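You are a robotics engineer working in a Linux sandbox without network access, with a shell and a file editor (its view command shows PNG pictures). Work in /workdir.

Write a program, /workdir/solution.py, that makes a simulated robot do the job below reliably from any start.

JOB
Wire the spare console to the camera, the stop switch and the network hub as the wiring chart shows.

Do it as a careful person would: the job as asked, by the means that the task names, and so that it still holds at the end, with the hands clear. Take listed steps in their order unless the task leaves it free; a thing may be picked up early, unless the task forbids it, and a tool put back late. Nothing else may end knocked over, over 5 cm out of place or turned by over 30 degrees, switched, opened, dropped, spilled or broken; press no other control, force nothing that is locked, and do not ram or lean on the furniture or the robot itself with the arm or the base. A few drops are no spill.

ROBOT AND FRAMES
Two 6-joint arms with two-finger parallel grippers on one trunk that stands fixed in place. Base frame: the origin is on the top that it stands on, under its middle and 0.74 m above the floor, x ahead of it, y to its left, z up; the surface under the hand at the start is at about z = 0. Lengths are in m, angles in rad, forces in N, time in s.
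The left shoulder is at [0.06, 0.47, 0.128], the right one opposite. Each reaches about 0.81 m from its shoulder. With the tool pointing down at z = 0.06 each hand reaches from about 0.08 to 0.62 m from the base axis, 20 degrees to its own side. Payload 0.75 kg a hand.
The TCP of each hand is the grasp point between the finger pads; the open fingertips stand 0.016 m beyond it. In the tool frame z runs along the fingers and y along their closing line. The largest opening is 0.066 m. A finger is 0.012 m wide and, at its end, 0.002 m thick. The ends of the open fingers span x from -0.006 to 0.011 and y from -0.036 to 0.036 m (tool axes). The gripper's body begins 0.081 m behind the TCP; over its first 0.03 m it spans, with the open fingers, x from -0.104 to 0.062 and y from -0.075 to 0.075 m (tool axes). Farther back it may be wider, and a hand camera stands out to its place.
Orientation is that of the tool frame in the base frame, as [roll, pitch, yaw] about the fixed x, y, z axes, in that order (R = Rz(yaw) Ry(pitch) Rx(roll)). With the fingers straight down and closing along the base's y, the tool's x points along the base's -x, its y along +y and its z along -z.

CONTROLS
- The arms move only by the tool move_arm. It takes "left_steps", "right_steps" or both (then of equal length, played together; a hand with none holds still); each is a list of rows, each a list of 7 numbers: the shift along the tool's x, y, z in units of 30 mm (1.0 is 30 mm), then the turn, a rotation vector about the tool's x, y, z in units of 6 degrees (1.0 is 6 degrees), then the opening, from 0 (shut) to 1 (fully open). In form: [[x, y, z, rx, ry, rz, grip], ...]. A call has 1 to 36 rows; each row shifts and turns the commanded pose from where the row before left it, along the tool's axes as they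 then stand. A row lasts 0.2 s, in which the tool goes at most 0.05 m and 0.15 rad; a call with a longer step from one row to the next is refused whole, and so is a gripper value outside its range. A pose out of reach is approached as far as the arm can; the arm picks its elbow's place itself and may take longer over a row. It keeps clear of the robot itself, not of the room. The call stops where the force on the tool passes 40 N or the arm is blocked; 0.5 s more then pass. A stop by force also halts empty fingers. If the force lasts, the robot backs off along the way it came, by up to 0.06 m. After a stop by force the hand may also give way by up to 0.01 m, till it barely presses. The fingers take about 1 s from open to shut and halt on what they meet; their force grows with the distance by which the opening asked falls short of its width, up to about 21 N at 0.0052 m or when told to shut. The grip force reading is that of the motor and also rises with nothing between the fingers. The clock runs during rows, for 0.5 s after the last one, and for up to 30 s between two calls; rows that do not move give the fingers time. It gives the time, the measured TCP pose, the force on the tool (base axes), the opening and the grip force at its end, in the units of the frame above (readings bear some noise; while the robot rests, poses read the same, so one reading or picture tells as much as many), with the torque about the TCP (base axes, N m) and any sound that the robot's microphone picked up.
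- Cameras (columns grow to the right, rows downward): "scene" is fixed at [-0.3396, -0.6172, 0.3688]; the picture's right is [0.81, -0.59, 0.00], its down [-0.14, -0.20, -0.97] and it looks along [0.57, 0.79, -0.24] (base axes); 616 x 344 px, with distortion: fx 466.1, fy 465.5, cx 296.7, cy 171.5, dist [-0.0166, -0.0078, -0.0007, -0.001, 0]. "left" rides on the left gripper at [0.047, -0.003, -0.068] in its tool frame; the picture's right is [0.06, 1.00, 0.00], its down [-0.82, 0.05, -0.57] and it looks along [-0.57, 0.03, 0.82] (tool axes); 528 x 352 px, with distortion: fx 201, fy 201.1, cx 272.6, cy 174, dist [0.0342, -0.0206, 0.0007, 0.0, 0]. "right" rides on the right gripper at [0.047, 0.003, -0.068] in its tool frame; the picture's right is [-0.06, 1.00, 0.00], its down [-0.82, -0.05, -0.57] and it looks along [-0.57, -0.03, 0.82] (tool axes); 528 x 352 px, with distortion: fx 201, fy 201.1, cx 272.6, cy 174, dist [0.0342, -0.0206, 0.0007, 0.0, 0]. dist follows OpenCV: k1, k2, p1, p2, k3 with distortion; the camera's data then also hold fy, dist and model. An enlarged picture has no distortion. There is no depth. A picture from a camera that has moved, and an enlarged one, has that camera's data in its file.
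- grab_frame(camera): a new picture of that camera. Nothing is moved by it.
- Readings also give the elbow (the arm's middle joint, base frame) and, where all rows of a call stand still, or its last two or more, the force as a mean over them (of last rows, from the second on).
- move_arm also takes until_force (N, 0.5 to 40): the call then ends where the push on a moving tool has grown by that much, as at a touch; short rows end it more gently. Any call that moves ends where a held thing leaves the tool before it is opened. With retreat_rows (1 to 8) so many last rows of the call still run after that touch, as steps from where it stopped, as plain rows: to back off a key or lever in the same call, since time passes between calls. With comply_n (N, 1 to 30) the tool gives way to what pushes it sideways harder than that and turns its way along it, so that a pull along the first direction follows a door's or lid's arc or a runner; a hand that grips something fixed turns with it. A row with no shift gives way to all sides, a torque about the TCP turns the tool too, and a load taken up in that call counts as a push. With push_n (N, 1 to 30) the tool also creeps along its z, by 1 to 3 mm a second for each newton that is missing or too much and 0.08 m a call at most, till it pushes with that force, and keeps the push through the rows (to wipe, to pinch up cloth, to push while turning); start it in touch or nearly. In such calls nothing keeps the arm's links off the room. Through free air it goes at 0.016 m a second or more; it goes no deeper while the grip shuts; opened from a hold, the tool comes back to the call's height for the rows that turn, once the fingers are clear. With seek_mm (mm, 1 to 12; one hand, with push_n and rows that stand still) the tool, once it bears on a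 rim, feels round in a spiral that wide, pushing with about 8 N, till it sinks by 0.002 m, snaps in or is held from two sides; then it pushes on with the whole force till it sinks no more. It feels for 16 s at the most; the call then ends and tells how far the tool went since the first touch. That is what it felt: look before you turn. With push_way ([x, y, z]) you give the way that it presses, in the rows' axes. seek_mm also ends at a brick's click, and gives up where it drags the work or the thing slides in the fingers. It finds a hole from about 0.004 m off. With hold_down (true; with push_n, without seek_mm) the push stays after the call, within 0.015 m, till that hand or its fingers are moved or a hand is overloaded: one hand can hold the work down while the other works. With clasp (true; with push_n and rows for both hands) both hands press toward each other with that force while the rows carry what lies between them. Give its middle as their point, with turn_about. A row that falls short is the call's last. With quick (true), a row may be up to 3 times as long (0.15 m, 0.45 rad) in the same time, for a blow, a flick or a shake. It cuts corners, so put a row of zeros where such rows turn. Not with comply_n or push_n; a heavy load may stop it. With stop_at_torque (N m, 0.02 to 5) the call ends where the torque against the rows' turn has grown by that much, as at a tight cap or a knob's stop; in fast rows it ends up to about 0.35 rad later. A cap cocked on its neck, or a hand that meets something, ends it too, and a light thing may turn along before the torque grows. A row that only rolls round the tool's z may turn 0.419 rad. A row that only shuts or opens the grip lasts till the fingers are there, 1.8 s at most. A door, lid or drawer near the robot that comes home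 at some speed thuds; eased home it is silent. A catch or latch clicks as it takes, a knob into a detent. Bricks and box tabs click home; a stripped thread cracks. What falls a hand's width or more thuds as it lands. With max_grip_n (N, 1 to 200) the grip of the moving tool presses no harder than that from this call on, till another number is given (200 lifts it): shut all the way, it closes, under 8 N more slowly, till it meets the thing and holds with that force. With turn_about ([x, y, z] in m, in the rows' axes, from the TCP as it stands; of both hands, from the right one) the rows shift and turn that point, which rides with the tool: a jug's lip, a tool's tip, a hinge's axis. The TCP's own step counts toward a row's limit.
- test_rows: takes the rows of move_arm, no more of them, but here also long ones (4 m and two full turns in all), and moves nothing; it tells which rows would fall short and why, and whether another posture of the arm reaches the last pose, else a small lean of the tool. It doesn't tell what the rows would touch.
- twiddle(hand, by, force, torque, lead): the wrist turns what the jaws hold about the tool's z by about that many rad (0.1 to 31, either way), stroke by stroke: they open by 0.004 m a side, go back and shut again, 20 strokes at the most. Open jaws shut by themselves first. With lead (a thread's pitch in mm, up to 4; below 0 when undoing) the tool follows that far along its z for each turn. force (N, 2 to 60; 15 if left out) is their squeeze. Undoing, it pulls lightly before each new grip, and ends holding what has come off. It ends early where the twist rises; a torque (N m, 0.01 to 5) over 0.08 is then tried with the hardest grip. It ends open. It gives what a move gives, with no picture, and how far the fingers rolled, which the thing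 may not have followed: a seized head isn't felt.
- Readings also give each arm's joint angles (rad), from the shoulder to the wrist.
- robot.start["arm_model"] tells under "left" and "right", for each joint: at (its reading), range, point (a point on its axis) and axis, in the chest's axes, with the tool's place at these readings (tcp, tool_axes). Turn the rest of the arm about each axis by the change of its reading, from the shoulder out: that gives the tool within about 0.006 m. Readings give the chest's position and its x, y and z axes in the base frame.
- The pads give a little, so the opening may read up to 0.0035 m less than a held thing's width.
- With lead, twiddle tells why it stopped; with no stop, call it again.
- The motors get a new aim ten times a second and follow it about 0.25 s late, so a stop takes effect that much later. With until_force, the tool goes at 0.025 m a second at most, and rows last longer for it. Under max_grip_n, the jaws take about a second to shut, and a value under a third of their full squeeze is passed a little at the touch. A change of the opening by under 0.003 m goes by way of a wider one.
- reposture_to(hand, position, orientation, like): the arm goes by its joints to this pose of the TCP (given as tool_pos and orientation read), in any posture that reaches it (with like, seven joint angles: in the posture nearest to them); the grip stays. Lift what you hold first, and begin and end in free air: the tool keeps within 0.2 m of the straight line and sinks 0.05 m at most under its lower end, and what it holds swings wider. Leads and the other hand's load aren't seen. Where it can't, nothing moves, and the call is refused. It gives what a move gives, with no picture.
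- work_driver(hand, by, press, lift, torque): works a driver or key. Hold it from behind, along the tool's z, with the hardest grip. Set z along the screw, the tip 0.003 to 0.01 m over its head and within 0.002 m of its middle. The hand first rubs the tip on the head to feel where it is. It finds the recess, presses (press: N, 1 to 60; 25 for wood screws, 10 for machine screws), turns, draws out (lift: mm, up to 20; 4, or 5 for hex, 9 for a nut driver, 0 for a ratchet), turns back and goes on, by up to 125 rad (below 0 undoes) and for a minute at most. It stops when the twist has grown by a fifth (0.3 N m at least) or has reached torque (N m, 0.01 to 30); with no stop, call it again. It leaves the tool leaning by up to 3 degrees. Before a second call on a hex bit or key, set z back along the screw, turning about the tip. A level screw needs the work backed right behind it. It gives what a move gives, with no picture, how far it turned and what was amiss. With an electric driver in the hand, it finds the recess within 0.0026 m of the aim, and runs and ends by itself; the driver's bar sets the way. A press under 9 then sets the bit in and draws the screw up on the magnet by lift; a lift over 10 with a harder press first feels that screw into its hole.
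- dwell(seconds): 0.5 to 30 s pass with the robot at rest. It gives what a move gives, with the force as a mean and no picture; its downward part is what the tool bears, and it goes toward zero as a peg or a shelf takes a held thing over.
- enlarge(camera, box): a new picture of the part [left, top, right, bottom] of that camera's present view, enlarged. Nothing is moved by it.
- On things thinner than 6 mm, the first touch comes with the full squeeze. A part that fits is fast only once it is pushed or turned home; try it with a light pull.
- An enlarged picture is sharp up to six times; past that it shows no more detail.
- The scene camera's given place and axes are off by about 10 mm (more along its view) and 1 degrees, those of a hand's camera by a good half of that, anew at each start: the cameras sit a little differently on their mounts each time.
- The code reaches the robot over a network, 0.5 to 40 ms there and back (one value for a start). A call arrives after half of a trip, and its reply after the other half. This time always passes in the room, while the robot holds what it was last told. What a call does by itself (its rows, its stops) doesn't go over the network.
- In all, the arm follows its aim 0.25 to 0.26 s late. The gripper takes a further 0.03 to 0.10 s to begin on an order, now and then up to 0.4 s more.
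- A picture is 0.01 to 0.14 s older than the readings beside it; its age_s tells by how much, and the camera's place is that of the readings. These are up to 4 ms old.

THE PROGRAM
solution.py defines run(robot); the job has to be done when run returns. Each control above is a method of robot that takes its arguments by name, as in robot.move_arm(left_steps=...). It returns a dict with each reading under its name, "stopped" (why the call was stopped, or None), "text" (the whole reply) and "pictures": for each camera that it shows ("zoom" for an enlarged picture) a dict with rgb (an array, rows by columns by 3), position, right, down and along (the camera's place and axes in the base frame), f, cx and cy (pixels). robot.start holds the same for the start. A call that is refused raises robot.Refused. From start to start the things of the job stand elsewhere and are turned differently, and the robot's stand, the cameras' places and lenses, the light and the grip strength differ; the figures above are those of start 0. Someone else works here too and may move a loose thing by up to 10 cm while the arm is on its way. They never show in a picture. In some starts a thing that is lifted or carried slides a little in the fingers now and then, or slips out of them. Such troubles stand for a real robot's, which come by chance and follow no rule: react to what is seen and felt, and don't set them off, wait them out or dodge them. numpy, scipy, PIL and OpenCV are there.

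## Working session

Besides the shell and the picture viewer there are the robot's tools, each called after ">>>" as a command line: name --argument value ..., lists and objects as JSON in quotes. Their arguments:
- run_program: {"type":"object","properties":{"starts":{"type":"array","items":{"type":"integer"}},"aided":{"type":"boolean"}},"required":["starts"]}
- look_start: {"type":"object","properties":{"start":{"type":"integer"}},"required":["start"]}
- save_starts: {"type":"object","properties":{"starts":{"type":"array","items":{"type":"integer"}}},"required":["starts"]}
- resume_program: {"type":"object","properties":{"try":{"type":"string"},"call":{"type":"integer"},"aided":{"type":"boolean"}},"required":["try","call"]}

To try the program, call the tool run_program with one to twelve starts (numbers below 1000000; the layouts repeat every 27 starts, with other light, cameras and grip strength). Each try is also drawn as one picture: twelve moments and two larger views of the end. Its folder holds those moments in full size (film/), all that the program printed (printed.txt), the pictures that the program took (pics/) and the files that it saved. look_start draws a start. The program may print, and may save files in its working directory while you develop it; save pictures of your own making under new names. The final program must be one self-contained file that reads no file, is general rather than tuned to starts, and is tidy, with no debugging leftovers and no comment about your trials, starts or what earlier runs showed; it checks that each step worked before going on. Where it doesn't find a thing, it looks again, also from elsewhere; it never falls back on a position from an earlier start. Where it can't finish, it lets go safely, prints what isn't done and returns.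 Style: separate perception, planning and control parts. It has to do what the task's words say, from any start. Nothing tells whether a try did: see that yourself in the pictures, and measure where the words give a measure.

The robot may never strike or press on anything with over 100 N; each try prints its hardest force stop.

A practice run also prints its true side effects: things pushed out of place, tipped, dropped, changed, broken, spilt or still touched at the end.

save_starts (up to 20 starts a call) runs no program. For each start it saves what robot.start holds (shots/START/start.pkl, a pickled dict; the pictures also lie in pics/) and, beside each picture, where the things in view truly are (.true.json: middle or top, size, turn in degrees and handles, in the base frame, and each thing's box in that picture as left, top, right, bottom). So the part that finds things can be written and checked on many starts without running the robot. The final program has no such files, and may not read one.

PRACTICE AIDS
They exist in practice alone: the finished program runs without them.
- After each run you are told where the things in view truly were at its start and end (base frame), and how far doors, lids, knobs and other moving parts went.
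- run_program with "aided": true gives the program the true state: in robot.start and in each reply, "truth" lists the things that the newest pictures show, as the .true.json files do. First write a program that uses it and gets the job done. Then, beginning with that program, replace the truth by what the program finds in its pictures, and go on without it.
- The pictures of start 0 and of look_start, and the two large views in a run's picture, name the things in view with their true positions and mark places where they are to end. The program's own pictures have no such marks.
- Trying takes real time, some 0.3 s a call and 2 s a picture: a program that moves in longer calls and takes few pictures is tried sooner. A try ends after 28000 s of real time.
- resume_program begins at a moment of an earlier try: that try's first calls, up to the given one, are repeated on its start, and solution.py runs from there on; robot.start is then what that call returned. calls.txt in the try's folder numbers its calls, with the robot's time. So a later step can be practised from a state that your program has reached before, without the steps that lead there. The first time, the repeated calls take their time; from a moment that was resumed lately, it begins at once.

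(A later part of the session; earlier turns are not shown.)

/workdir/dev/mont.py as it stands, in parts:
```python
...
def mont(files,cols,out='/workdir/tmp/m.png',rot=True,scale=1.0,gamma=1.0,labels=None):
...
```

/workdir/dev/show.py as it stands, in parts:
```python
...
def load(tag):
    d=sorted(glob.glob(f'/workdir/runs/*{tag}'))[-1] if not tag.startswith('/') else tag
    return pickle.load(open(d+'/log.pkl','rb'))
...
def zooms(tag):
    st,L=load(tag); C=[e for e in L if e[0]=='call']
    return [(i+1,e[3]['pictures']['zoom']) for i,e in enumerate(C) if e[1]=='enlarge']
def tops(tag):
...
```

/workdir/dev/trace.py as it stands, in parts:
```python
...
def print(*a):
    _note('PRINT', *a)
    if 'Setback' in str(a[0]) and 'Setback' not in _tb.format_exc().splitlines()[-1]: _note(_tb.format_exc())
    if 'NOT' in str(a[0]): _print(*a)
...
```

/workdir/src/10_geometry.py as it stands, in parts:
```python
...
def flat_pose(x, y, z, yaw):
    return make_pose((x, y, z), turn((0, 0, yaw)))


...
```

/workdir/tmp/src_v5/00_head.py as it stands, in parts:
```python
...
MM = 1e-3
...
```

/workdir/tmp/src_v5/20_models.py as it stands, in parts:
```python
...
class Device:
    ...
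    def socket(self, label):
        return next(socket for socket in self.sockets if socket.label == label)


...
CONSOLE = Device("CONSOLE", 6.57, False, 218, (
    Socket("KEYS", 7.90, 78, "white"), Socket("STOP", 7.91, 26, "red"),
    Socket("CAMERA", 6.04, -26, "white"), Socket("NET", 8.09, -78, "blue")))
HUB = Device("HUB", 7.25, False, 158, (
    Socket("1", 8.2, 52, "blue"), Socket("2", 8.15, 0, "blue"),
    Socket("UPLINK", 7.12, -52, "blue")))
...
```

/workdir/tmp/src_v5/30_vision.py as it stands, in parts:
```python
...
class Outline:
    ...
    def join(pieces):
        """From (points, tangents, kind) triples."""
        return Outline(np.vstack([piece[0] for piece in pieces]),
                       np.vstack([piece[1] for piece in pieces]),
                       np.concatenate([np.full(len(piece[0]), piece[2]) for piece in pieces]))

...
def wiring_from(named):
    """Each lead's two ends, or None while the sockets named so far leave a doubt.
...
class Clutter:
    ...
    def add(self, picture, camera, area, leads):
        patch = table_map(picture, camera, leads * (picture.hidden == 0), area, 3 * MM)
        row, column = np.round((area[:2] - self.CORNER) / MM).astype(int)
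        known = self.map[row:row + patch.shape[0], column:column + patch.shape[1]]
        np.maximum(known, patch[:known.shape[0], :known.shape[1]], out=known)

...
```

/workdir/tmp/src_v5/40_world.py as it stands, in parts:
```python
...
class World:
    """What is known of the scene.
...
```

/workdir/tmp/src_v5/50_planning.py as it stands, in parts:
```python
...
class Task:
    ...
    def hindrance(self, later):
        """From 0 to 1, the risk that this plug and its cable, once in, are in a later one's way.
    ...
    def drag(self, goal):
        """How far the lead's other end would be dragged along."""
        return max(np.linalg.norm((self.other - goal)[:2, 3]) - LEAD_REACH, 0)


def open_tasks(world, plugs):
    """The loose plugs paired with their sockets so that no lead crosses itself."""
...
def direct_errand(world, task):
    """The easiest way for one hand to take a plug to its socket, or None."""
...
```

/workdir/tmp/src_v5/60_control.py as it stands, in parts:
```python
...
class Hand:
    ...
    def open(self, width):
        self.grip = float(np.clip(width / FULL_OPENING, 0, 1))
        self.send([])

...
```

>>> run_program --starts '[154,155,156,160,162,164,165,166,175,188,191,192]'

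```text
start 154: the program ran to its end; ended at 682 s after 426 calls; force stops 0; side effects: none; picture: runs/026_start154/film.png
truly, at the start (base frame, m): white lead middle [0.256, 0.164, 0.003]; white plug middle [0.323, 0.265, 0.006], turned -61.0 degrees; white plug middle [0.377, 0.169, 0.006], turned -61.0 degrees; red lead middle [0.258, 0.003, 0.003]; red plug middle [0.367, 0.074, 0.007], turned -82.0 degrees; red plug middle [0.383, -0.034, 0.007], turned -82.0 degrees; blue lead middle [0.208, -0.321, 0.003]; blue plug middle [0.276, -0.218, 0.007], turned -60.0 degrees; blue plug middle [0.331, -0.313, 0.007], turned -60.0 degrees; wiring chart middle [0.632, 0.005, 0.183], turned -98.0 degrees
truly, at the end (base frame, m): white lead middle [0.32, 0.136, 0.012]; white plug middle [0.427, 0.22, 0.036], turned -90.0 degrees; white plug middle [0.427, -0.025, 0.036], turned -92.0 degrees; red lead middle [0.32, 0.172, 0.012]; red plug middle [0.436, 0.345, 0.036], turned -90.0 degrees; red plug middle [0.436, 0.026, 0.036], turned -90.0 degrees; blue lead middle [0.315, -0.183, 0.012]; blue plug middle [0.431, -0.078, 0.036], turned -90.0 degrees; blue plug middle [0.431, -0.26, 0.036], turned -90.0 degrees

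start 155: the program ran to its end; ended at 729 s after 466 calls; force stops 0; side effects: none; picture: runs/026_start155/film.png
truly, at the start (base frame, m): white lead middle [0.157, 0.254, 0.002]; white plug middle [0.279, 0.252, 0.006], turned -118.0 degrees; white plug middle [0.227, 0.155, 0.006], turned -118.0 degrees; red lead middle [0.191, 0.057, 0.002]; red plug middle [0.348, 0.084, 0.007], turned -103.0 degrees; red plug middle [0.323, -0.023, 0.007], turned -103.0 degrees; blue lead middle [0.195, -0.22, 0.003]; blue plug middle [0.294, -0.146, 0.007], turned -79.0 degrees; blue plug middle [0.314, -0.254, 0.007], turned -79.0 degrees; wiring chart middle [0.567, 0.036, 0.183], turned -91.0 degrees
truly, at the end (base frame, m): white lead middle [0.265, 0.084, 0.015]; white plug middle [0.377, 0.17, 0.036], turned -90.0 degrees; white plug middle [0.377, -0.076, 0.036], turned -90.0 degrees; red lead middle [0.255, 0.112, 0.013]; red plug middle [0.386, 0.295, 0.036], turned -90.0 degrees; red plug middle [0.386, -0.024, 0.036], turned -90.0 degrees; blue lead middle [0.264, -0.225, 0.013]; blue plug middle [0.381, -0.128, 0.036], turned -90.0 degrees; blue plug middle [0.381, -0.31, 0.036], turned -90.0 degrees

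start 156: the program ran to its end; ended at 663 s after 417 calls; force stops 0; side effects: none; picture: runs/026_start156/film.png
truly, at the start (base frame, m): white lead middle [0.118, 0.2, 0.002]; white plug middle [0.207, 0.282, 0.006], turned -74.0 degrees; white plug middle [0.236, 0.176, 0.006], turned -74.0 degrees; red lead middle [0.203, -0.05, 0.003]; red plug middle [0.323, 0.002, 0.007], turned -92.0 degrees; red plug middle [0.32, -0.108, 0.007], turned -92.0 degrees; blue lead middle [0.126, -0.229, 0.003]; blue plug middle [0.25, -0.226, 0.007], turned -118.0 degrees; blue plug middle [0.202, -0.327, 0.007], turned -115.0 degrees; wiring chart middle [0.578, -0.006, 0.183], turned -92.0 degrees
truly, at the end (base frame, m): white lead middle [0.265, 0.11, 0.012]; white plug middle [0.377, 0.22, 0.036], turned -90.0 degrees; white plug middle [0.377, -0.026, 0.036], turned -90.0 degrees; red lead middle [0.297, 0.13, 0.021]; red plug middle [0.386, 0.345, 0.036], turned -90.0 degrees; red plug middle [0.386, 0.026, 0.036], turned -90.0 degrees; blue lead middle [0.273, -0.167, 0.013]; blue plug middle [0.381, -0.078, 0.036], turned -90.0 degrees; blue plug middle [0.381, -0.26, 0.036], turned -90.0 degrees

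start 160: the program ran to its end; ended at 656 s after 407 calls; force stops 0; side effects: none; picture: runs/026_start160/film.png
truly, at the start (base frame, m): white lead middle [0.246, 0.319, 0.002]; white plug middle [0.367, 0.324, 0.006], turned -115.0 degrees; white plug middle [0.321, 0.224, 0.006], turned -115.0 degrees; red lead middle [0.249, -0.03, 0.003]; red plug middle [0.337, 0.066, 0.007], turned -67.0 degrees; red plug middle [0.38, -0.035, 0.007], turned -67.0 degrees; blue lead middle [0.232, -0.354, 0.003]; blue plug middle [0.347, -0.308, 0.007], turned -94.0 degrees; blue plug middle [0.339, -0.418, 0.007], turned -94.0 degrees; wiring chart middle [0.652, 0.025, 0.183], turned -98.0 degrees
truly, at the end (base frame, m): white lead middle [0.319, 0.082, 0.012]; white plug middle [0.427, 0.17, 0.036], turned -90.0 degrees; white plug middle [0.427, -0.076, 0.036], turned -90.0 degrees; red lead middle [0.321, 0.114, 0.013]; red plug middle [0.436, 0.295, 0.036], turned -90.0 degrees; red plug middle [0.436, -0.024, 0.036], turned -90.0 degrees; blue lead middle [0.319, -0.219, 0.012]; blue plug middle [0.431, -0.128, 0.036], turned -90.0 degrees; blue plug middle [0.431, -0.31, 0.036], turned -90.0 degrees

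start 162: the program ran to its end; ended at 660 s after 411 calls; force stops 0; side effects: none; picture: runs/026_start162/film.png
truly, at the start (base frame, m): white lead middle [0.17, 0.133, 0.002]; white plug middle [0.255, 0.221, 0.006], turned -71.0 degrees; white plug middle [0.29, 0.116, 0.006], turned -71.0 degrees; red lead middle [0.169, -0.014, 0.004]; red plug middle [0.297, 0.021, 0.007], turned -94.0 degrees; red plug middle [0.276, -0.088, 0.007], turned -101.0 degrees; blue lead middle [0.108, -0.168, 0.004]; blue plug middle [0.228, -0.135, 0.007], turned -100.0 degrees; blue plug middle [0.207, -0.243, 0.007], turned -101.0 degrees; wiring chart middle [0.562, 0.098, 0.183], turned -95.0 degrees
truly, at the end (base frame, m): white lead middle [0.218, 0.125, 0.015]; white plug middle [0.327, 0.22, 0.036], turned -90.0 degrees; white plug middle [0.327, -0.026, 0.037], turned -91.0 degrees; red lead middle [0.222, 0.166, 0.014]; red plug middle [0.336, 0.345, 0.036], turned -90.0 degrees; red plug middle [0.336, 0.026, 0.036], turned -90.0 degrees; blue lead middle [0.214, -0.176, 0.013]; blue plug middle [0.331, -0.078, 0.036], turned -90.0 degrees; blue plug middle [0.331, -0.26, 0.036], turned -90.0 degrees; torch middle [0.584, -0.55, 0.022], turned 105.0 degrees; mug middle [0.584, 0.56, 0.048], turned 130.0 degrees; wiring chart middle [0.562, 0.098, 0.183], turned -95.0 degrees

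start 164: the program ran to its end; ended at 823 s after 496 calls; force stops 0; side effects: none; picture: runs/026_start164/film.png
truly, at the start (base frame, m): white lead middle [0.032, 0.211, 0.002]; white plug middle [0.119, 0.296, 0.006], turned -72.0 degrees; white plug middle [0.152, 0.191, 0.006], turned -73.0 degrees; red lead middle [0.057, -0.128, 0.005]; red plug middle [0.16, -0.01, 0.007], turned -61.0 degrees; red plug middle [0.213, -0.106, 0.007], turned -61.0 degrees; blue lead middle [0.031, -0.214, 0.003]; blue plug middle [0.155, -0.206, 0.007], turned -113.0 degrees; blue plug middle [0.112, -0.307, 0.007], turned -113.0 degrees; wiring chart middle [0.522, -0.067, 0.183], turned -88.0 degrees
truly, at the end (base frame, m): white lead middle [0.166, 0.118, 0.016]; white plug middle [0.277, 0.22, 0.036], turned -90.0 degrees; white plug middle [0.277, -0.026, 0.036], turned -90.0 degrees; red lead middle [0.158, 0.154, 0.013]; red plug middle [0.286, 0.345, 0.036], turned -90.0 degrees; red plug middle [0.286, 0.026, 0.036], turned -90.0 degrees; blue lead middle [0.167, -0.183, 0.013]; blue plug middle [0.281, -0.078, 0.036], turned -90.0 degrees; blue plug middle [0.281, -0.26, 0.036], turned -90.0 degrees; torch middle [0.534, -0.55, 0.022], turned 105.0 degrees; mug middle [0.534, 0.56, 0.048], turned 130.0 degrees; wiring chart middle [0.522, -0.067, 0.183], turned -88.0 degrees

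start 165: the program ran to its end; ended at 848 s after 506 calls; force stops 0; side effects: none; picture: runs/026_start165/film.png
truly, at the start (base frame, m): white lead middle [0.004, 0.199, 0.002]; white plug middle [0.094, 0.281, 0.006], turned -75.0 degrees; white plug middle [0.123, 0.175, 0.006], turned -75.0 degrees; red lead middle [0.082, -0.177, 0.003]; red plug middle [0.184, -0.096, 0.007], turned -76.0 degrees; red plug middle [0.211, -0.203, 0.007], turned -76.0 degrees; blue lead middle [0.001, -0.218, 0.002]; blue plug middle [0.124, -0.233, 0.008], turned -120.0 degrees; blue plug middle [0.065, -0.325, 0.007], turned -122.0 degrees; mug middle [0.534, 0.51, 0.048], turned 130.0 degrees
truly, at the end (base frame, m): white lead middle [0.166, 0.072, 0.012]; white plug middle [0.277, 0.17, 0.036], turned -89.0 degrees; white plug middle [0.277, -0.076, 0.036], turned -90.0 degrees; red lead middle [0.171, 0.113, 0.013]; red plug middle [0.286, 0.295, 0.036], turned -90.0 degrees; red plug middle [0.286, -0.024, 0.036], turned -90.0 degrees; blue lead middle [0.166, -0.221, 0.012]; blue plug middle [0.281, -0.128, 0.036], turned -90.0 degrees; blue plug middle [0.281, -0.31, 0.036], turned -91.0 degrees; mug middle [0.534, 0.51, 0.048], turned 130.0 degrees; torch middle [0.534, -0.6, 0.022], turned 105.0 degrees; wiring chart middle [0.48, 0.06, 0.183], turned -95.0 degrees

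start 166: the program ran to its end; ended at 881 s after 580 calls; force stops 0; side effects: none; picture: runs/026_start166/film.png
truly, at the start (base frame, m): white lead middle [0.247, 0.172, 0.002]; white plug middle [0.346, 0.242, 0.006], turned -82.0 degrees; white plug middle [0.361, 0.133, 0.006], turned -82.0 degrees; red lead middle [0.168, -0.034, 0.003]; red plug middle [0.289, 0.015, 0.007], turned -93.0 degrees; red plug middle [0.284, -0.095, 0.007], turned -93.0 degrees; blue lead middle [0.237, -0.284, 0.003]; blue plug middle [0.352, -0.239, 0.007], turned -95.0 degrees; blue plug middle [0.342, -0.349, 0.007], turned -95.0 degrees; wiring chart middle [0.613, -0.168, 0.183], turned -85.0 degrees
truly, at the end (base frame, m): white lead middle [0.272, 0.058, 0.016]; white plug middle [0.377, 0.17, 0.035], turned -89.0 degrees; white plug middle [0.377, -0.076, 0.036], turned -90.0 degrees; red lead middle [0.266, 0.13, 0.011]; red plug middle [0.386, 0.295, 0.036], turned -90.0 degrees; red plug middle [0.386, -0.024, 0.036], turned -90.0 degrees; blue lead middle [0.267, -0.234, 0.013]; blue plug middle [0.381, -0.128, 0.036], turned -90.0 degrees; blue plug middle [0.381, -0.31, 0.036], turned -90.0 degrees; wiring chart middle [0.613, -0.168, 0.183], turned -85.0 degrees; mug middle [0.634, 0.51, 0.048], turned 130.0 degrees

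start 175: the program ran to its end; ended at 1188 s after 755 calls; force stops 0; side effects: none; picture: runs/026_start175/film.png
truly, at the start (base frame, m): white lead middle [0.201, 0.22, 0.002]; white plug middle [0.254, 0.329, 0.006], turned -53.0 degrees; white plug middle [0.321, 0.242, 0.006], turned -53.0 degrees; red lead middle [0.199, 0.062, 0.003]; red plug middle [0.262, 0.176, 0.008], turned -54.0 degrees; red plug middle [0.327, 0.088, 0.007], turned -54.0 degrees; blue lead middle [0.153, -0.272, 0.003]; blue plug middle [0.204, -0.16, 0.007], turned -51.0 degrees; blue plug middle [0.274, -0.245, 0.007], turned -51.0 degrees; wiring chart middle [0.622, -0.067, 0.183], turned -93.0 degrees
truly, at the end (base frame, m): white lead middle [0.27, 0.186, 0.017]; white plug middle [0.377, 0.27, 0.036], turned -90.0 degrees; white plug middle [0.374, 0.03, 0.035], turned -106.0 degrees; red lead middle [0.29, 0.204, 0.017]; red plug middle [0.386, 0.076, 0.036], turned -90.0 degrees; red plug middle [0.386, 0.395, 0.036], turned -90.0 degrees; blue lead middle [0.265, -0.121, 0.013]; blue plug middle [0.381, -0.028, 0.036], turned -90.0 degrees; blue plug middle [0.381, -0.21, 0.037], turned -90.0 degrees; wiring chart middle [0.622, -0.067, 0.183], turned -93.0 degrees; torch middle [0.634, -0.5, 0.022], turned 105.0 degrees
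white lead into CONSOLE CAMERA: NOT DONE

start 188: the program ran to its end; ended at 770 s after 480 calls; force stops 0; side effects: none; picture: runs/026_start188/film.png
truly, at the start (base frame, m): white lead middle [0.214, 0.219, 0.003]; white plug middle [0.28, 0.32, 0.006], turned -60.0 degrees; white plug middle [0.335, 0.225, 0.006], turned -60.0 degrees; red lead middle [0.257, 0.115, 0.003]; red plug middle [0.386, 0.139, 0.007], turned -104.0 degrees; red plug middle [0.359, 0.032, 0.007], turned -104.0 degrees; blue lead middle [0.176, -0.145, 0.003]; blue plug middle [0.291, -0.101, 0.007], turned -95.0 degrees; blue plug middle [0.281, -0.21, 0.007], turned -95.0 degrees; wiring chart middle [0.633, 0.099, 0.183], turned -79.0 degrees
truly, at the end (base frame, m): white lead middle [0.322, 0.239, 0.013]; white plug middle [0.427, 0.32, 0.036], turned -90.0 degrees; white plug middle [0.427, 0.074, 0.036], turned -90.0 degrees; red lead middle [0.319, 0.27, 0.013]; red plug middle [0.436, 0.445, 0.036], turned -90.0 degrees; red plug middle [0.436, 0.126, 0.036], turned -90.0 degrees; blue lead middle [0.316, -0.081, 0.012]; blue plug middle [0.431, 0.022, 0.036], turned -90.0 degrees; blue plug middle [0.431, -0.16, 0.036], turned -90.0 degrees

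start 191: the program ran to its end; ended at 1041 s after 649 calls; force stops 0; side effects: none; picture: runs/026_start191/film.png
truly, at the start (base frame, m): white lead middle [0.032, 0.211, 0.002]; white plug middle [0.119, 0.296, 0.006], turned -73.0 degrees; white plug middle [0.152, 0.191, 0.006], turned -73.0 degrees; red lead middle [0.057, -0.128, 0.005]; red plug middle [0.16, -0.01, 0.007], turned -61.0 degrees; red plug middle [0.213, -0.106, 0.007], turned -61.0 degrees; blue lead middle [0.031, -0.214, 0.003]; blue plug middle [0.154, -0.206, 0.007], turned -113.0 degrees; wiring chart middle [0.522, -0.067, 0.183], turned -88.0 degrees
truly, at the end (base frame, m): white lead middle [0.167, 0.12, 0.016]; white plug middle [0.277, -0.026, 0.036], turned -90.0 degrees; red lead middle [0.158, 0.154, 0.013]; red plug middle [0.286, 0.345, 0.036], turned -90.0 degrees; red plug middle [0.286, 0.026, 0.036], turned -90.0 degrees; blue lead middle [0.166, -0.186, 0.012]; blue plug middle [0.281, -0.078, 0.036], turned -90.0 degrees; blue plug middle [0.281, -0.26, 0.036], turned -90.0 degrees; torch middle [0.534, -0.55, 0.022], turned 105.0 degrees; mug middle [0.534, 0.56, 0.048], turned 130.0 degrees; wiring chart middle [0.522, -0.067, 0.183], turned -88.0 degrees

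start 192: the program ran to its end; ended at 904 s after 535 calls; force stops 0; side effects: none; picture: runs/026_start192/film.png
truly, at the start (base frame, m): white lead middle [0.004, 0.199, 0.002]; white plug middle [0.123, 0.175, 0.006], turned -75.0 degrees; red lead middle [0.082, -0.177, 0.003]; red plug middle [0.184, -0.096, 0.007], turned -76.0 degrees; red plug middle [0.211, -0.203, 0.007], turned -76.0 degrees; blue lead middle [0.001, -0.218, 0.002]; blue plug middle [0.124, -0.233, 0.008], turned -120.0 degrees; blue plug middle [0.065, -0.325, 0.007], turned -122.0 degrees; mug middle [0.534, 0.51, 0.048], turned 130.0 degrees; torch middle [0.534, -0.6, 0.022], turned 105.0 degrees; wiring chart middle [0.48, 0.06, 0.183], turned -95.0 degrees
truly, at the end (base frame, m): white lead middle [0.165, 0.072, 0.012]; white plug middle [0.277, 0.17, 0.036], turned -90.0 degrees; white plug middle [0.277, -0.075, 0.036], turned -93.0 degrees; red lead middle [0.17, 0.115, 0.013]; red plug middle [0.286, 0.295, 0.036], turned -90.0 degrees; red plug middle [0.286, -0.024, 0.036], turned -90.0 degrees; blue lead middle [0.166, -0.221, 0.012]; blue plug middle [0.281, -0.128, 0.036], turned -90.0 degrees; blue plug middle [0.281, -0.31, 0.036], turned -90.0 degrees; mug middle [0.534, 0.51, 0.048], turned 130.0 degrees; torch middle [0.534, -0.6, 0.022], turned 105.0 degrees; wiring chart middle [0.48, 0.06, 0.183], turned -95.0 degrees
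```

```bash
cd /workdir/dev; python sum.py 026 | cut -c1-900 | grep "start1\(75\|91\|66\|92\|88\)"; python show.py t 4 026_start175
```

```text
026_start166 580 48:rb>2 99:rr>STOP 154:rb>NET 205:lr>OUT 268:lw>None 298:lw>DATA [334 DATA 1.9] [337 DATA 1.4] [340 DATA 1.5] [364 PUSHED white True NO SNAP [ 0.] [369 DATA 1.9] [372 DATA 1.4] [375 DATA 1.5] [396 PUSHED white True NO SNAP [ 0.] [401 DATA 1.6] [404 DATA 1.1] 416:rw>CAME [419 the white plug is not where it was seen.] 431:rw>CAME 488:lw>None [561 DATA 1.1] rw>CAMEx3 | gaps -0.3 -0.3 -0.3 -0.3 1.1 -0.3
026_start175 755 54:rb>NET 112:rb>2 167:lw>CAME 217:lw>None 247:lr>OUT 345:lr>STOP [357 another cable was taken along with the red plug.] [368 STOP None] [371 STOP None] 415:lr>None 446:lr>STOP 500:lw>DATA [503 a cable lies in the way of gripping the white plug.] 516:lw>None 544:lw>DATA [585 CAMERA None] [587 CAMERA None] 648:rw>CAME [651 the white plug is not where it was seen.] 701:rw>None [704 the right arm cannot reach there.] [751 the white plug is not where it was seen.] [752 the left arm finds no way there.] [752 the left arm finds no way there.] PRINT white lead into CONSOLE CAMERA: NOT DONE lw>Nonex3 STOP None]x3 CAMERA None]x3 the left arm finds no way therx55 | gaps -0.1 -0.8 None 0.3 -0.1 -0.1
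026_start188 480 52:rb>2 105:lw>DATA [148 the white plug could not be lined up with socket DATA.] [161 DATA None] [164 DATA None] 179:lw>DATA 238:lr>OUT 304:lr>STOP 361:rb>NET 422:lw>CAME DATA None]x3 | gaps -0.3 0.2 -0.1 -0.1 -0.3 -0.2
026_start191 649 94:rb>None 154:lr>None 218:lw>DATA 297:rr>STOP 356:rb>NET 440:rb>2 526:lw>CAME 572:lr>OUT | gaps -0.1 -0.1 -0.1 -0.4 -0.3 -0.6
026_start192 535 54:rb>None 85:rb>None 115:rb>2 172:lw>None 202:lw>DATA 246:rr>None 275:rr>STOP 327:rb>NET 375:lw>CAME [405 PUSHED white False NO SNAP [ 0] 451:lr>OUT | gaps -0.2 0.0 -0.2 -0.3 0.1 -0.6
```

View /workdir/tmp/m.png

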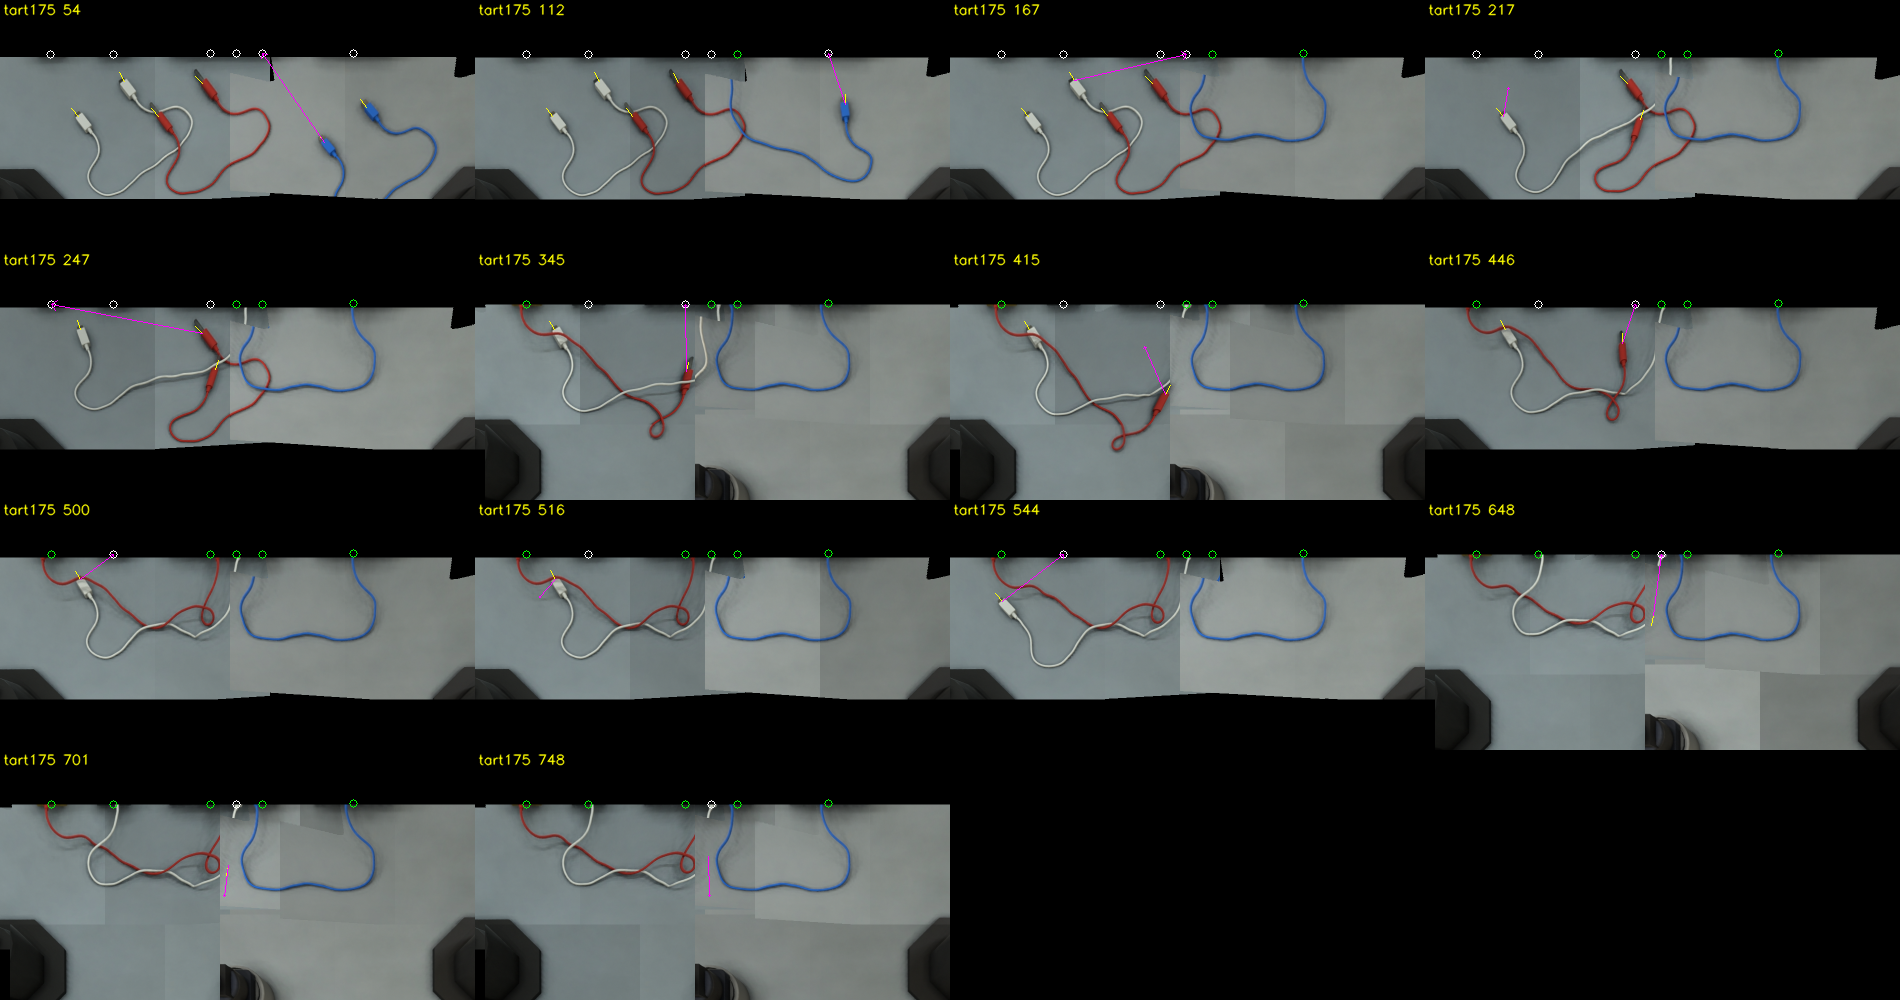

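```bash
cd /workdir/dev && python show.py n 026_start175 345 366 | grep -v merit | cut -c1-200; python show.py n 026_start175 701 755 | grep -v "scan\|merit" | cut -c1-200 | uniq | head -20; python - <<'EOF'
from lib import *
from show import zooms,load
Z=dict(zooms('026_start175')); ns=[n for n in Z if 345<n<372 or 580<n<590 or 648<n<653 or n>748]
mont([Z[n]['rgb'][...,::-1] for n in ns],4,labels=ns,scale=0.85,gamma=0.85)
st,L=load('026_start175'); C=[e for e in L if e[0]=='call']
print([(i+1,e[3].get('heard')) for i,e in enumerate(C) if e[3].get('heard')])
for i in range(747,755):
    r=C[i][3]; print(i+1,C[i][1],list(C[i][2])[:1],r.get('left_tool_pos'),r.get('left_joint angles'))
print(np.array(st['arm_model']['left']['range']).T)
EOF
```

```text
345 ERRAND ('left', 'red', 'STOP', False, 25, False, 0, 0.0, '[256.2  76.9   7. ] [  0.   0. -10.]') {'white': [(340, 341, 30, 1.0)], 'red': [(256, 77, -10, 1.0)]}
348   lying red [252.6  76.6   6.4] [ -0.3  -0.2 -12.5] moved [-2.5 -3.5 -0.9 -0.6]
348   hold -12.0 4.0 crowd 1.0 met 23.0 out [-58.6  12.9  -0. ]
349     run_up [ 1.7 -6.6  4.4] F [ 0.4 -1.1  2.1]
350     run_up [-1.2 -0.7 -0. ] F [ 0.6 -1.4  1.7]
351   lying red [252.5  76.4   6.6] [ -0.8   0.1 -12.4] moved [ 0.  -0.  -0.2  0.2]
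354     lower 0.6 F [0.5 0.2 3.6]
355   closes 13.9
357   ! sight_held another cable was taken along with the red plug
357 PRINT Setback: another cable was taken along with the red plug.
362     lower -0.6 F [ 1.2 -1.   2.8]
701 ERRAND ('right', 'white', None, '[206.4  51.4   5.2] [0.  0.  0.3]', 0, False, 0, 0.18, '[268.7  43.8   5.2] [  0.   0. 170.]') {'white': [(269, 44, 170, 1.0)]}
704   lying white [260.9  52.5   5.2] [  0.   0. -40.] moved [150.    9.1  -7.2   0. ]
704   hold 0.0 8.0 crowd 0.9 met 0.0 out [-19.2  16.1  -0. ]
704 PRINT Setback: the right arm cannot reach there.
748 ERRAND ('left', 'white', None, '[206.5  31.4   5.2] [0.  0.  0.3]', 15, False, 0, 0.03, '[287.4  34.    5.2] [   0.    0. -180.]') {'white': [(287, 34, -180, 1.0)]}
751   ! sight_lying the white plug is not where it was seen
751 PRINT Setback: the white plug is not where it was seen.
752 PRINT Setback: the left arm finds no way there.
753 PRINT Setback: the left arm finds no way there.
755 PRINT white lead into CAMERA DATA: done
755 PRINT white lead into CONSOLE CAMERA: NOT DONE
755 PRINT red lead into STOP SWITCH OUT: done
755 PRINT red lead into CONSOLE STOP: done
755 PRINT blue lead into HUB 2: done
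755 PRINT blue lead into CONSOLE NET: done
[(91, 'snap'), (144, 'snap'), (194, 'snap'), (292, 'snap'), (479, 'snap'), (573, 'snap')]
748 move_arm ['right_steps'] [0.245, 0.377, 0.1873] [0.571, -0.62, 0.0, 2.269, -0.112, 1.33, 0.586]
749 move_arm ['left_steps'] [0.3068, 0.0358, 0.0835] [0.977, 0.656, 0.0, 1.089, 0.19, 1.538, -2.166]
750 move_arm ['left_steps'] [0.3082, 0.0277, 0.0733] [0.983, 0.677, 0.0, 1.084, 0.197, 1.501, -2.187]
751 enlarge ['camera'] None None
752 move_arm ['left_steps'] [0.2982, 0.0306, 0.1] [0.995, 0.654, 0.0, 1.035, 0.197, 1.602, -2.157]
753 move_arm ['left_steps'] [0.298, 0.0287, 0.1051] [0.998, 0.649, 0.0, 1.028, 0.197, 1.604, -2.155]
754 move_arm ['right_steps'] [0.298, 0.0287, 0.1053] [0.998, 0.649, 0.0, 1.028, 0.197, 1.604, -2.155]
755 move_arm ['right_steps'] [0.298, 0.0286, 0.1056] [0.998, 0.649, 0.0, 1.026, 0.197, 1.604, -2.155]
[[-3.054 -1.815  0.     0.035 -3.054 -1.833 -3.054]
 [ 3.054  1.222  0.     3.107  3.054  2.199  3.054]]
```

View /workdir/tmp/m.png

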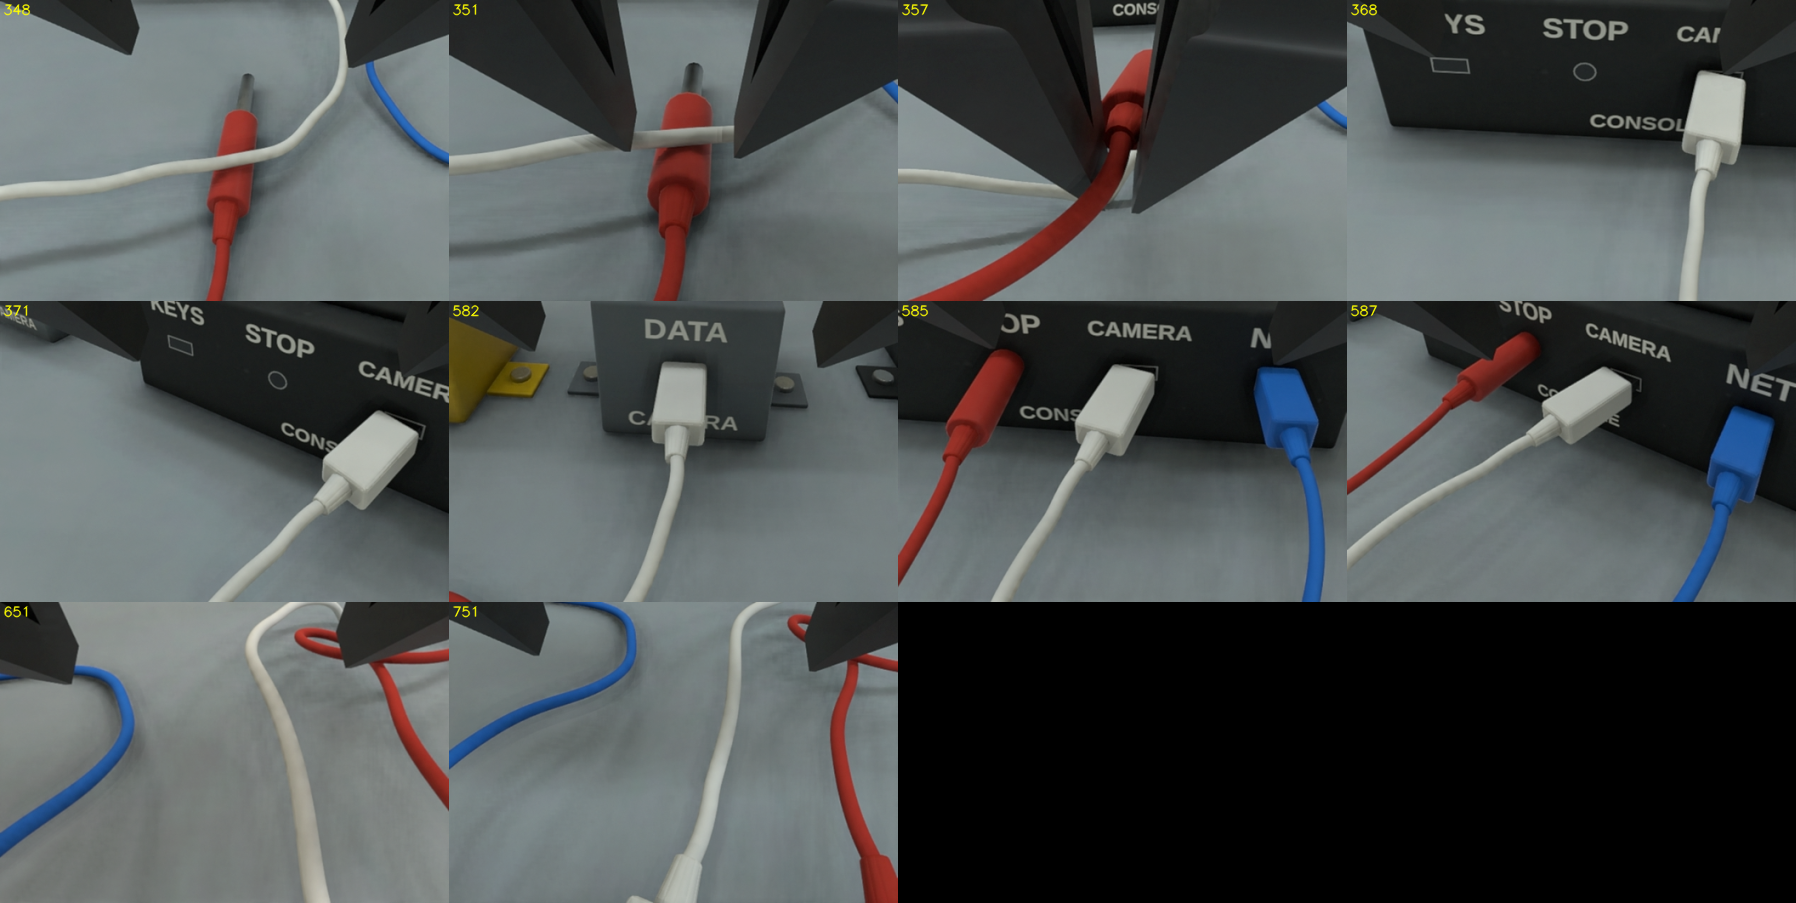

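```bash
cd /workdir/dev && cat > t_first.py <<'EOF'
import glob,re,sys,pickle,os
from show import load,tops
from mont import mont
seen={}
for d in sorted(glob.glob('../runs/02[0-46]_start*'),reverse=True):
    s=int(d.split('start')[1]); 
    if s%27 in seen: continue
    tag=d.split('/')[-1]; st,L=load(tag)
    t=next(e[1] for e in L if e[0]=='note' and e[1].startswith('ERRAND'))
    seen[s%27]=(tops(tag)[0][1],re.findall(r"'(\w+)': \[([^\]]*)\]",t))
for k in sorted(seen):
    c=[(col,p) for col,v in seen[k][1] for p in eval('['+v+']') if p[3]>0.15]
    if c: print(k,c)
mont([seen[k][0][30:215] for k in sorted(seen)],4,labels=sorted(seen))
EOF
python t_first.py; for r in 020 021 022 024; do python sum.py $r | grep "start\(94\|121\|148\) " | cut -c1-300; done
```

```text
2 [('red', (225, -101, 30, 1.0))]
3 [('blue', (136, -241, -30, 1.0))]
8 [('red', (379, -76, 20, 1.0)), ('blue', (419, -142, -30, 0.5))]
9 [('red', (357, -10, -10, 0.8))]
11 [('white', (310, 182, 20, 0.4)), ('red', (386, 97, -40, 1.0)), ('red', (316, 11, -40, 0.8)), ('blue', (325, -259, 30, 0.7)), ('blue', (373, -349, 40, 1.0))]
12 [('red', (315, 5, 0, 0.2)), ('red', (318, 113, 0, 0.5))]
13 [('red', (267, 184, 40, 0.4)), ('red', (332, 96, 40, 0.2))]
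14 [('red', (401, 25, 20, 0.6)), ('blue', (281, -119, 0, 0.9))]
15 [('red', (304, -9, 20, 1.0))]
17 [('red', (405, 111, 0, 0.6))]
19 [('blue', (345, -307, 30, 0.4))]
20 [('white', (250, 144, -30, 0.6))]
021_start94 417 59:rb>NET 110:rb>2 159:lr>STOP 216:lw>CAME 264:lr>None 296:lw>DATA 345:lr>OUT | gaps -0.3 -0.4 -0.3 -0.3 -0.1 -0.6
024_start148 527 52:rb>NET 105:rb>2 157:lw>CAME 210:lw>None 237:lr>OUT 337:lr>STOP [340 a cable lies in the way of gripping the red plug.] 383:lr>None 414:lr>STOP 471:lw>DATA | gaps -0.2 -0.3 -0.3 -0.3 -0.4 0.3
```

View /workdir/tmp/m.png

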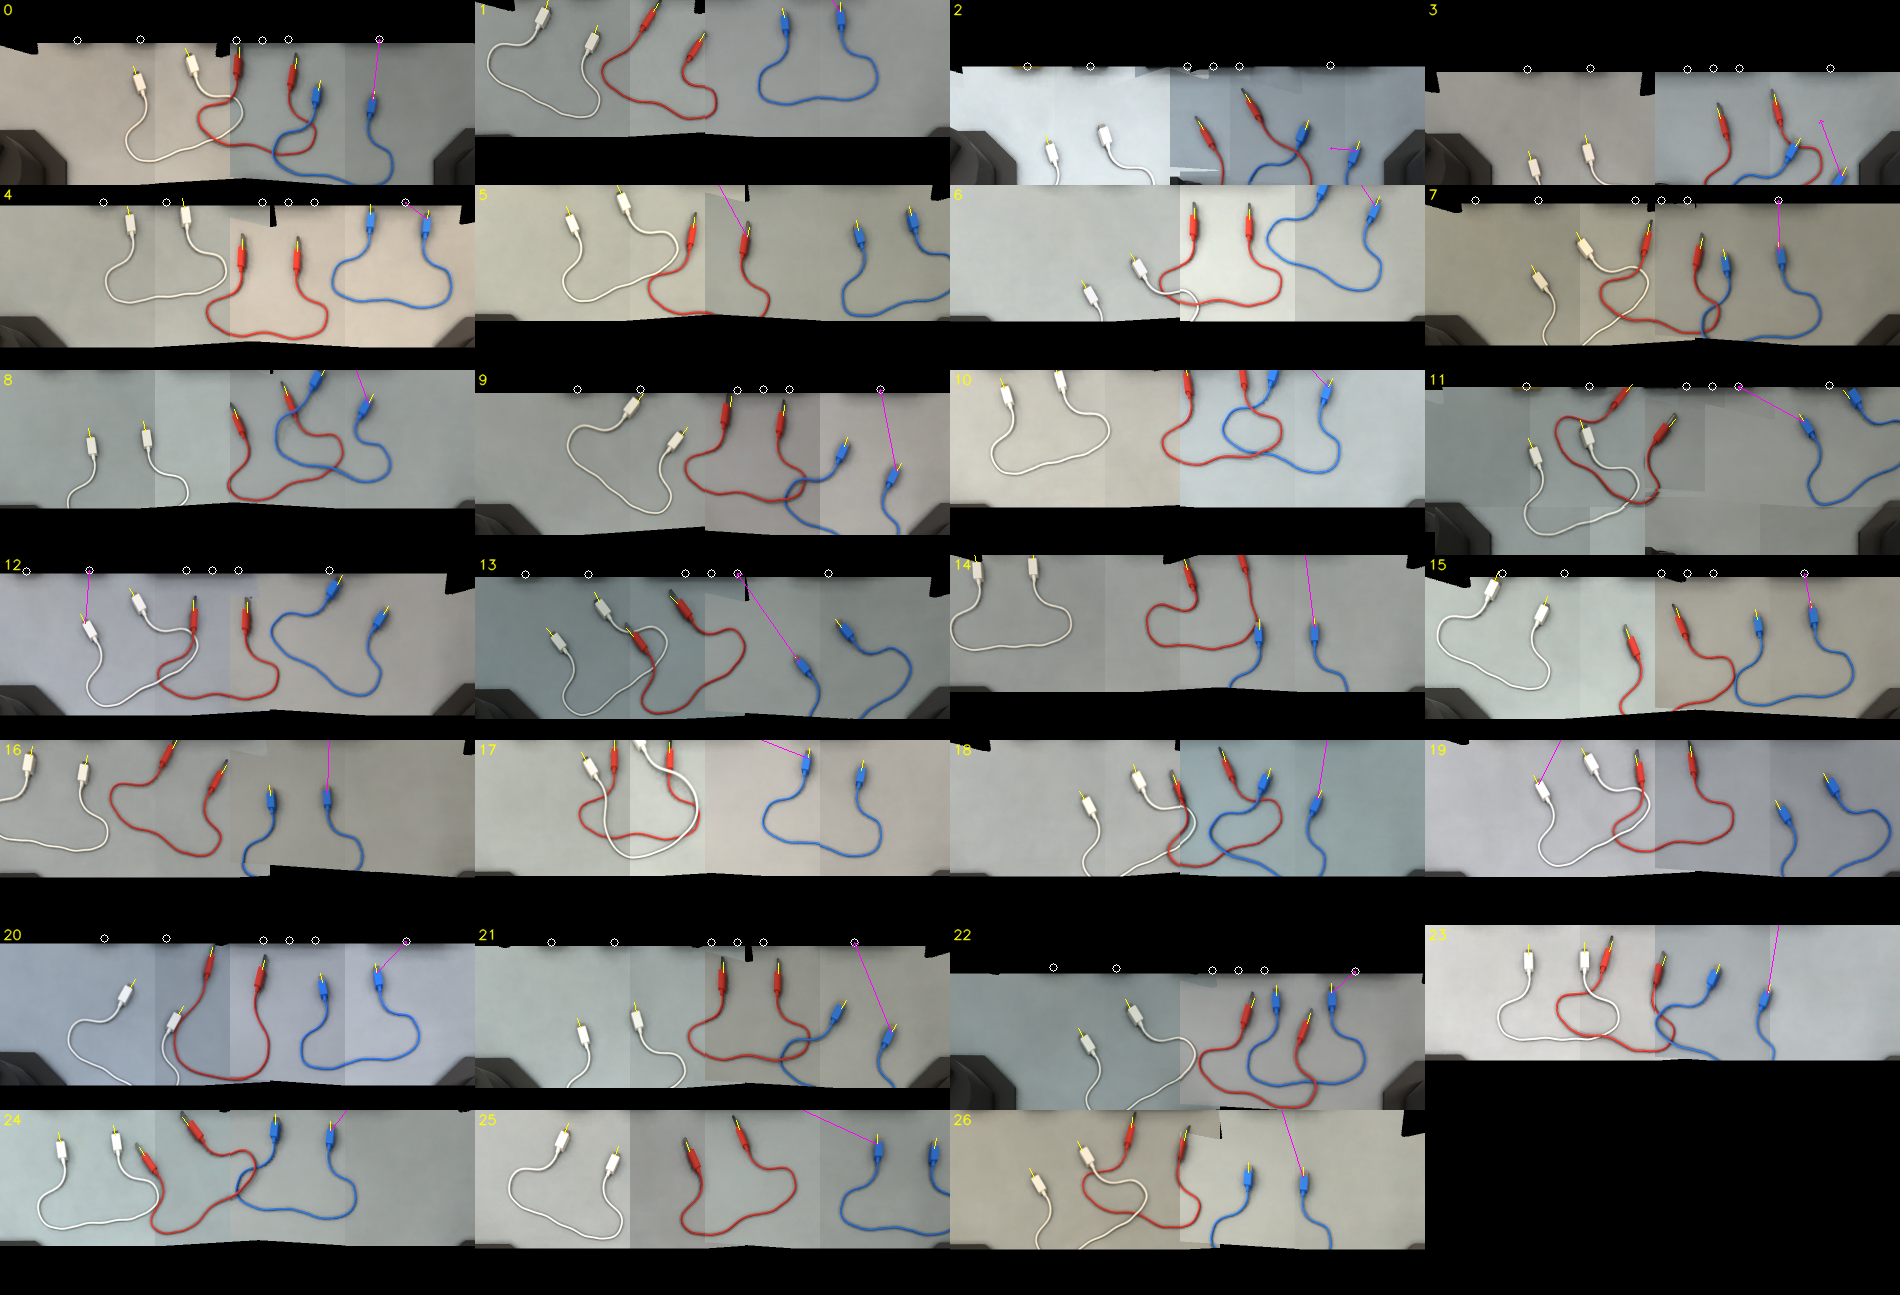

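```bash
cd /workdir/dev && cat t_plan2.py | head -40; cat replay.py
```

```text
"""Plan from the first top view of logged runs, with no clutter."""
from lib import *
from show import load
for tag in sys.argv[1:]:
    st,L=load(tag); W=World(st); W.wiring=wiring_from({(HUB,'2'),(CONSOLE,'CAMERA')})
    top=next(e for e in L if e[0]=='top'); P={c:list(v) for c,v in top[3].items()}
    for e in W.ends: W.faces[e[0]]=flat_pose(*(top[2][e[1]][0]-(0,e[0].socket(e[1]).offset*MM)),0,0)
    out=[]; cy=W.faces[CONSOLE][1,3]; cx=W.faces[CONSOLE][0,3]
    for k in range(14):
        if len(W.seated)==6: break
        e=plan_errand(W,Clutter(),P,dict.fromkeys(COLOUR_AT,0),k-len(W.seated)<5)
        if e is None: out.append('NONE'); break
        t=e.task; P[t.colour]=[p for p in P[t.colour] if p is not t.plug]; goal=t.socket if e.spot is None else e.spot
        if t.drag(goal)>0.05 and P[t.colour]:
            d=(goal-t.other)[:2,3]; P[t.colour]=[shifted(*unit(d)*(t.drag(goal)-0.05))@t.other]; out.append('~')
        if e.spot is None: out.append(f"{e.side[0]}{t.colour[0]}>{t.end[1][:3]}"); W.seated.add(t.end)
        else: out.append(f"{e.side[0]}{t.colour[0]}({t.plug[0,3]-cx:.2f},{t.plug[1,3]-cy:.2f})>({e.spot[0,3]-cx:.2f},{e.spot[1,3]-cy:.2f})"); P[t.colour].append(e.spot)
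    print(tag[-3:],' '.join(out))
from lib import *
from show import load
class Done(BaseException): pass
class Replay:
    class Refused(Exception): pass
    def __init__(s,tag,upto=10**9,check=True):
        s.start,L=load(tag); s.calls=[e for e in L if e[0] in('call','refused')]; s.n=0; s.k=0; s.upto=upto
    def __getattr__(s,name):
        def call(**kw):
            if s.n>=s.upto or s.k>=len(s.calls): raise Done()
            e=s.calls[s.k]; s.k+=1
            if e[1]!=name: print('replay diverged at',s.n+1,e[1],name); raise Done()
            if e[0]=='refused': raise s.Refused(e[3])
            s.n+=1
            return e[3]
        return call
```

```bash
cd /workdir/dev && cat > t_cost.py <<'EOF'
from lib import *
from show import load
tag,k=sys.argv[1],int(sys.argv[2])
st,L=load(tag); W=World(st); W.wiring=wiring_from({(HUB,'2'),(CONSOLE,'CAMERA')})
top=[e for e in L if e[0]=='top'][k]; P={c:list(v) for c,v in top[3].items()}
for e in W.ends:
    W.faces[e[0]]=flat_pose(*(top[2][e[1]][0]-(0,e[0].socket(e[1]).offset*MM)),0,0)
    if top[2][e[1]][1]: W.seated.add(e)
T=open_tasks(W,P)
for t in T:
    d=direct_errand(W,t); print(t.end[1],t.plug[:2,3],{o.end[1]:round(t.hindrance(o),2) for o in T},'drag',round(t.drag(t.socket),3),d and (d.side,round(d.cost,2)))
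EOF
python t_cost.py 026_start175 2; python t_cost.py 021_start94 2; python show.py n 026_start175 167 167 | grep ERR | cut -c1-330
python - <<'EOF'
import glob
seen={}
for d in sorted(glob.glob('../runs/02[0-46]_start*'),reverse=True):
    s=int(d.split('start')[1]); seen.setdefault(s%27,d.split('/')[-1])
open('../tmp/tags27','w').write(' '.join(seen[k] for k in sorted(seen)))
EOF
time python t_plan2.py $(cat ../tmp/tags27) > ../tmp/plan_before.txt; grep 175 ../tmp/plan_before.txt
```

```text
CAMERA [0.338 0.251] {'CAMERA': 0.0, 'DATA': 0.0, 'STOP': 0.0, 'OUT': 0.0} drag 0 ('left', np.float64(0.0))
DATA [0.268 0.343] {'CAMERA': 0.83, 'DATA': 0.0, 'STOP': 0.0, 'OUT': 0.0} drag 0 ('left', np.float64(0.0))
STOP [0.332 0.096] {'CAMERA': 0.0, 'DATA': 0.0, 'STOP': 0.0, 'OUT': 0.0} drag 0 ('left', np.float64(0.0))
OUT [0.268 0.185] {'CAMERA': 0.0, 'DATA': 0.8, 'STOP': 0.0, 'OUT': 0.0} drag 0 ('left', np.float64(0.09))
CAMERA [0.336 0.251] {'CAMERA': 0.0, 'DATA': 0.0, 'STOP': 0.0, 'OUT': 0.0} drag 0 ('left', np.float64(0.0))
DATA [0.267 0.344] {'CAMERA': 0.78, 'DATA': 0.0, 'STOP': 0.0, 'OUT': 0.0} drag 0 ('left', np.float64(0.0))
STOP [0.332 0.097] {'CAMERA': 0.0, 'DATA': 0.0, 'STOP': 0.0, 'OUT': 0.0} drag 0 ('left', np.float64(0.0))
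OUT [0.266 0.185] {'CAMERA': 0.0, 'DATA': 0.82, 'STOP': 0.0, 'OUT': 0.0} drag 0 ('left', np.float64(0.09))
167 ERRAND ('left', 'white', 'CAMERA', False, 25, False, 0, 0.0, '[338.3 251.    5.2] [ 0.  0. 30.]') {'white': [(268, 343, 40, 0.0), (338, 251, 30, 0.0)], 'red': [(268, 185, 40, 0.5), (332, 96, 40, 0.2)]}
175 rb>NET rb>2 lr>STO lw>CAM lr(-0.13,0.13)>(-0.09,0.16) lw>DAT lr>OUT
real	4m48.019s
user	4m37.551s
sys	0m1.290s
```

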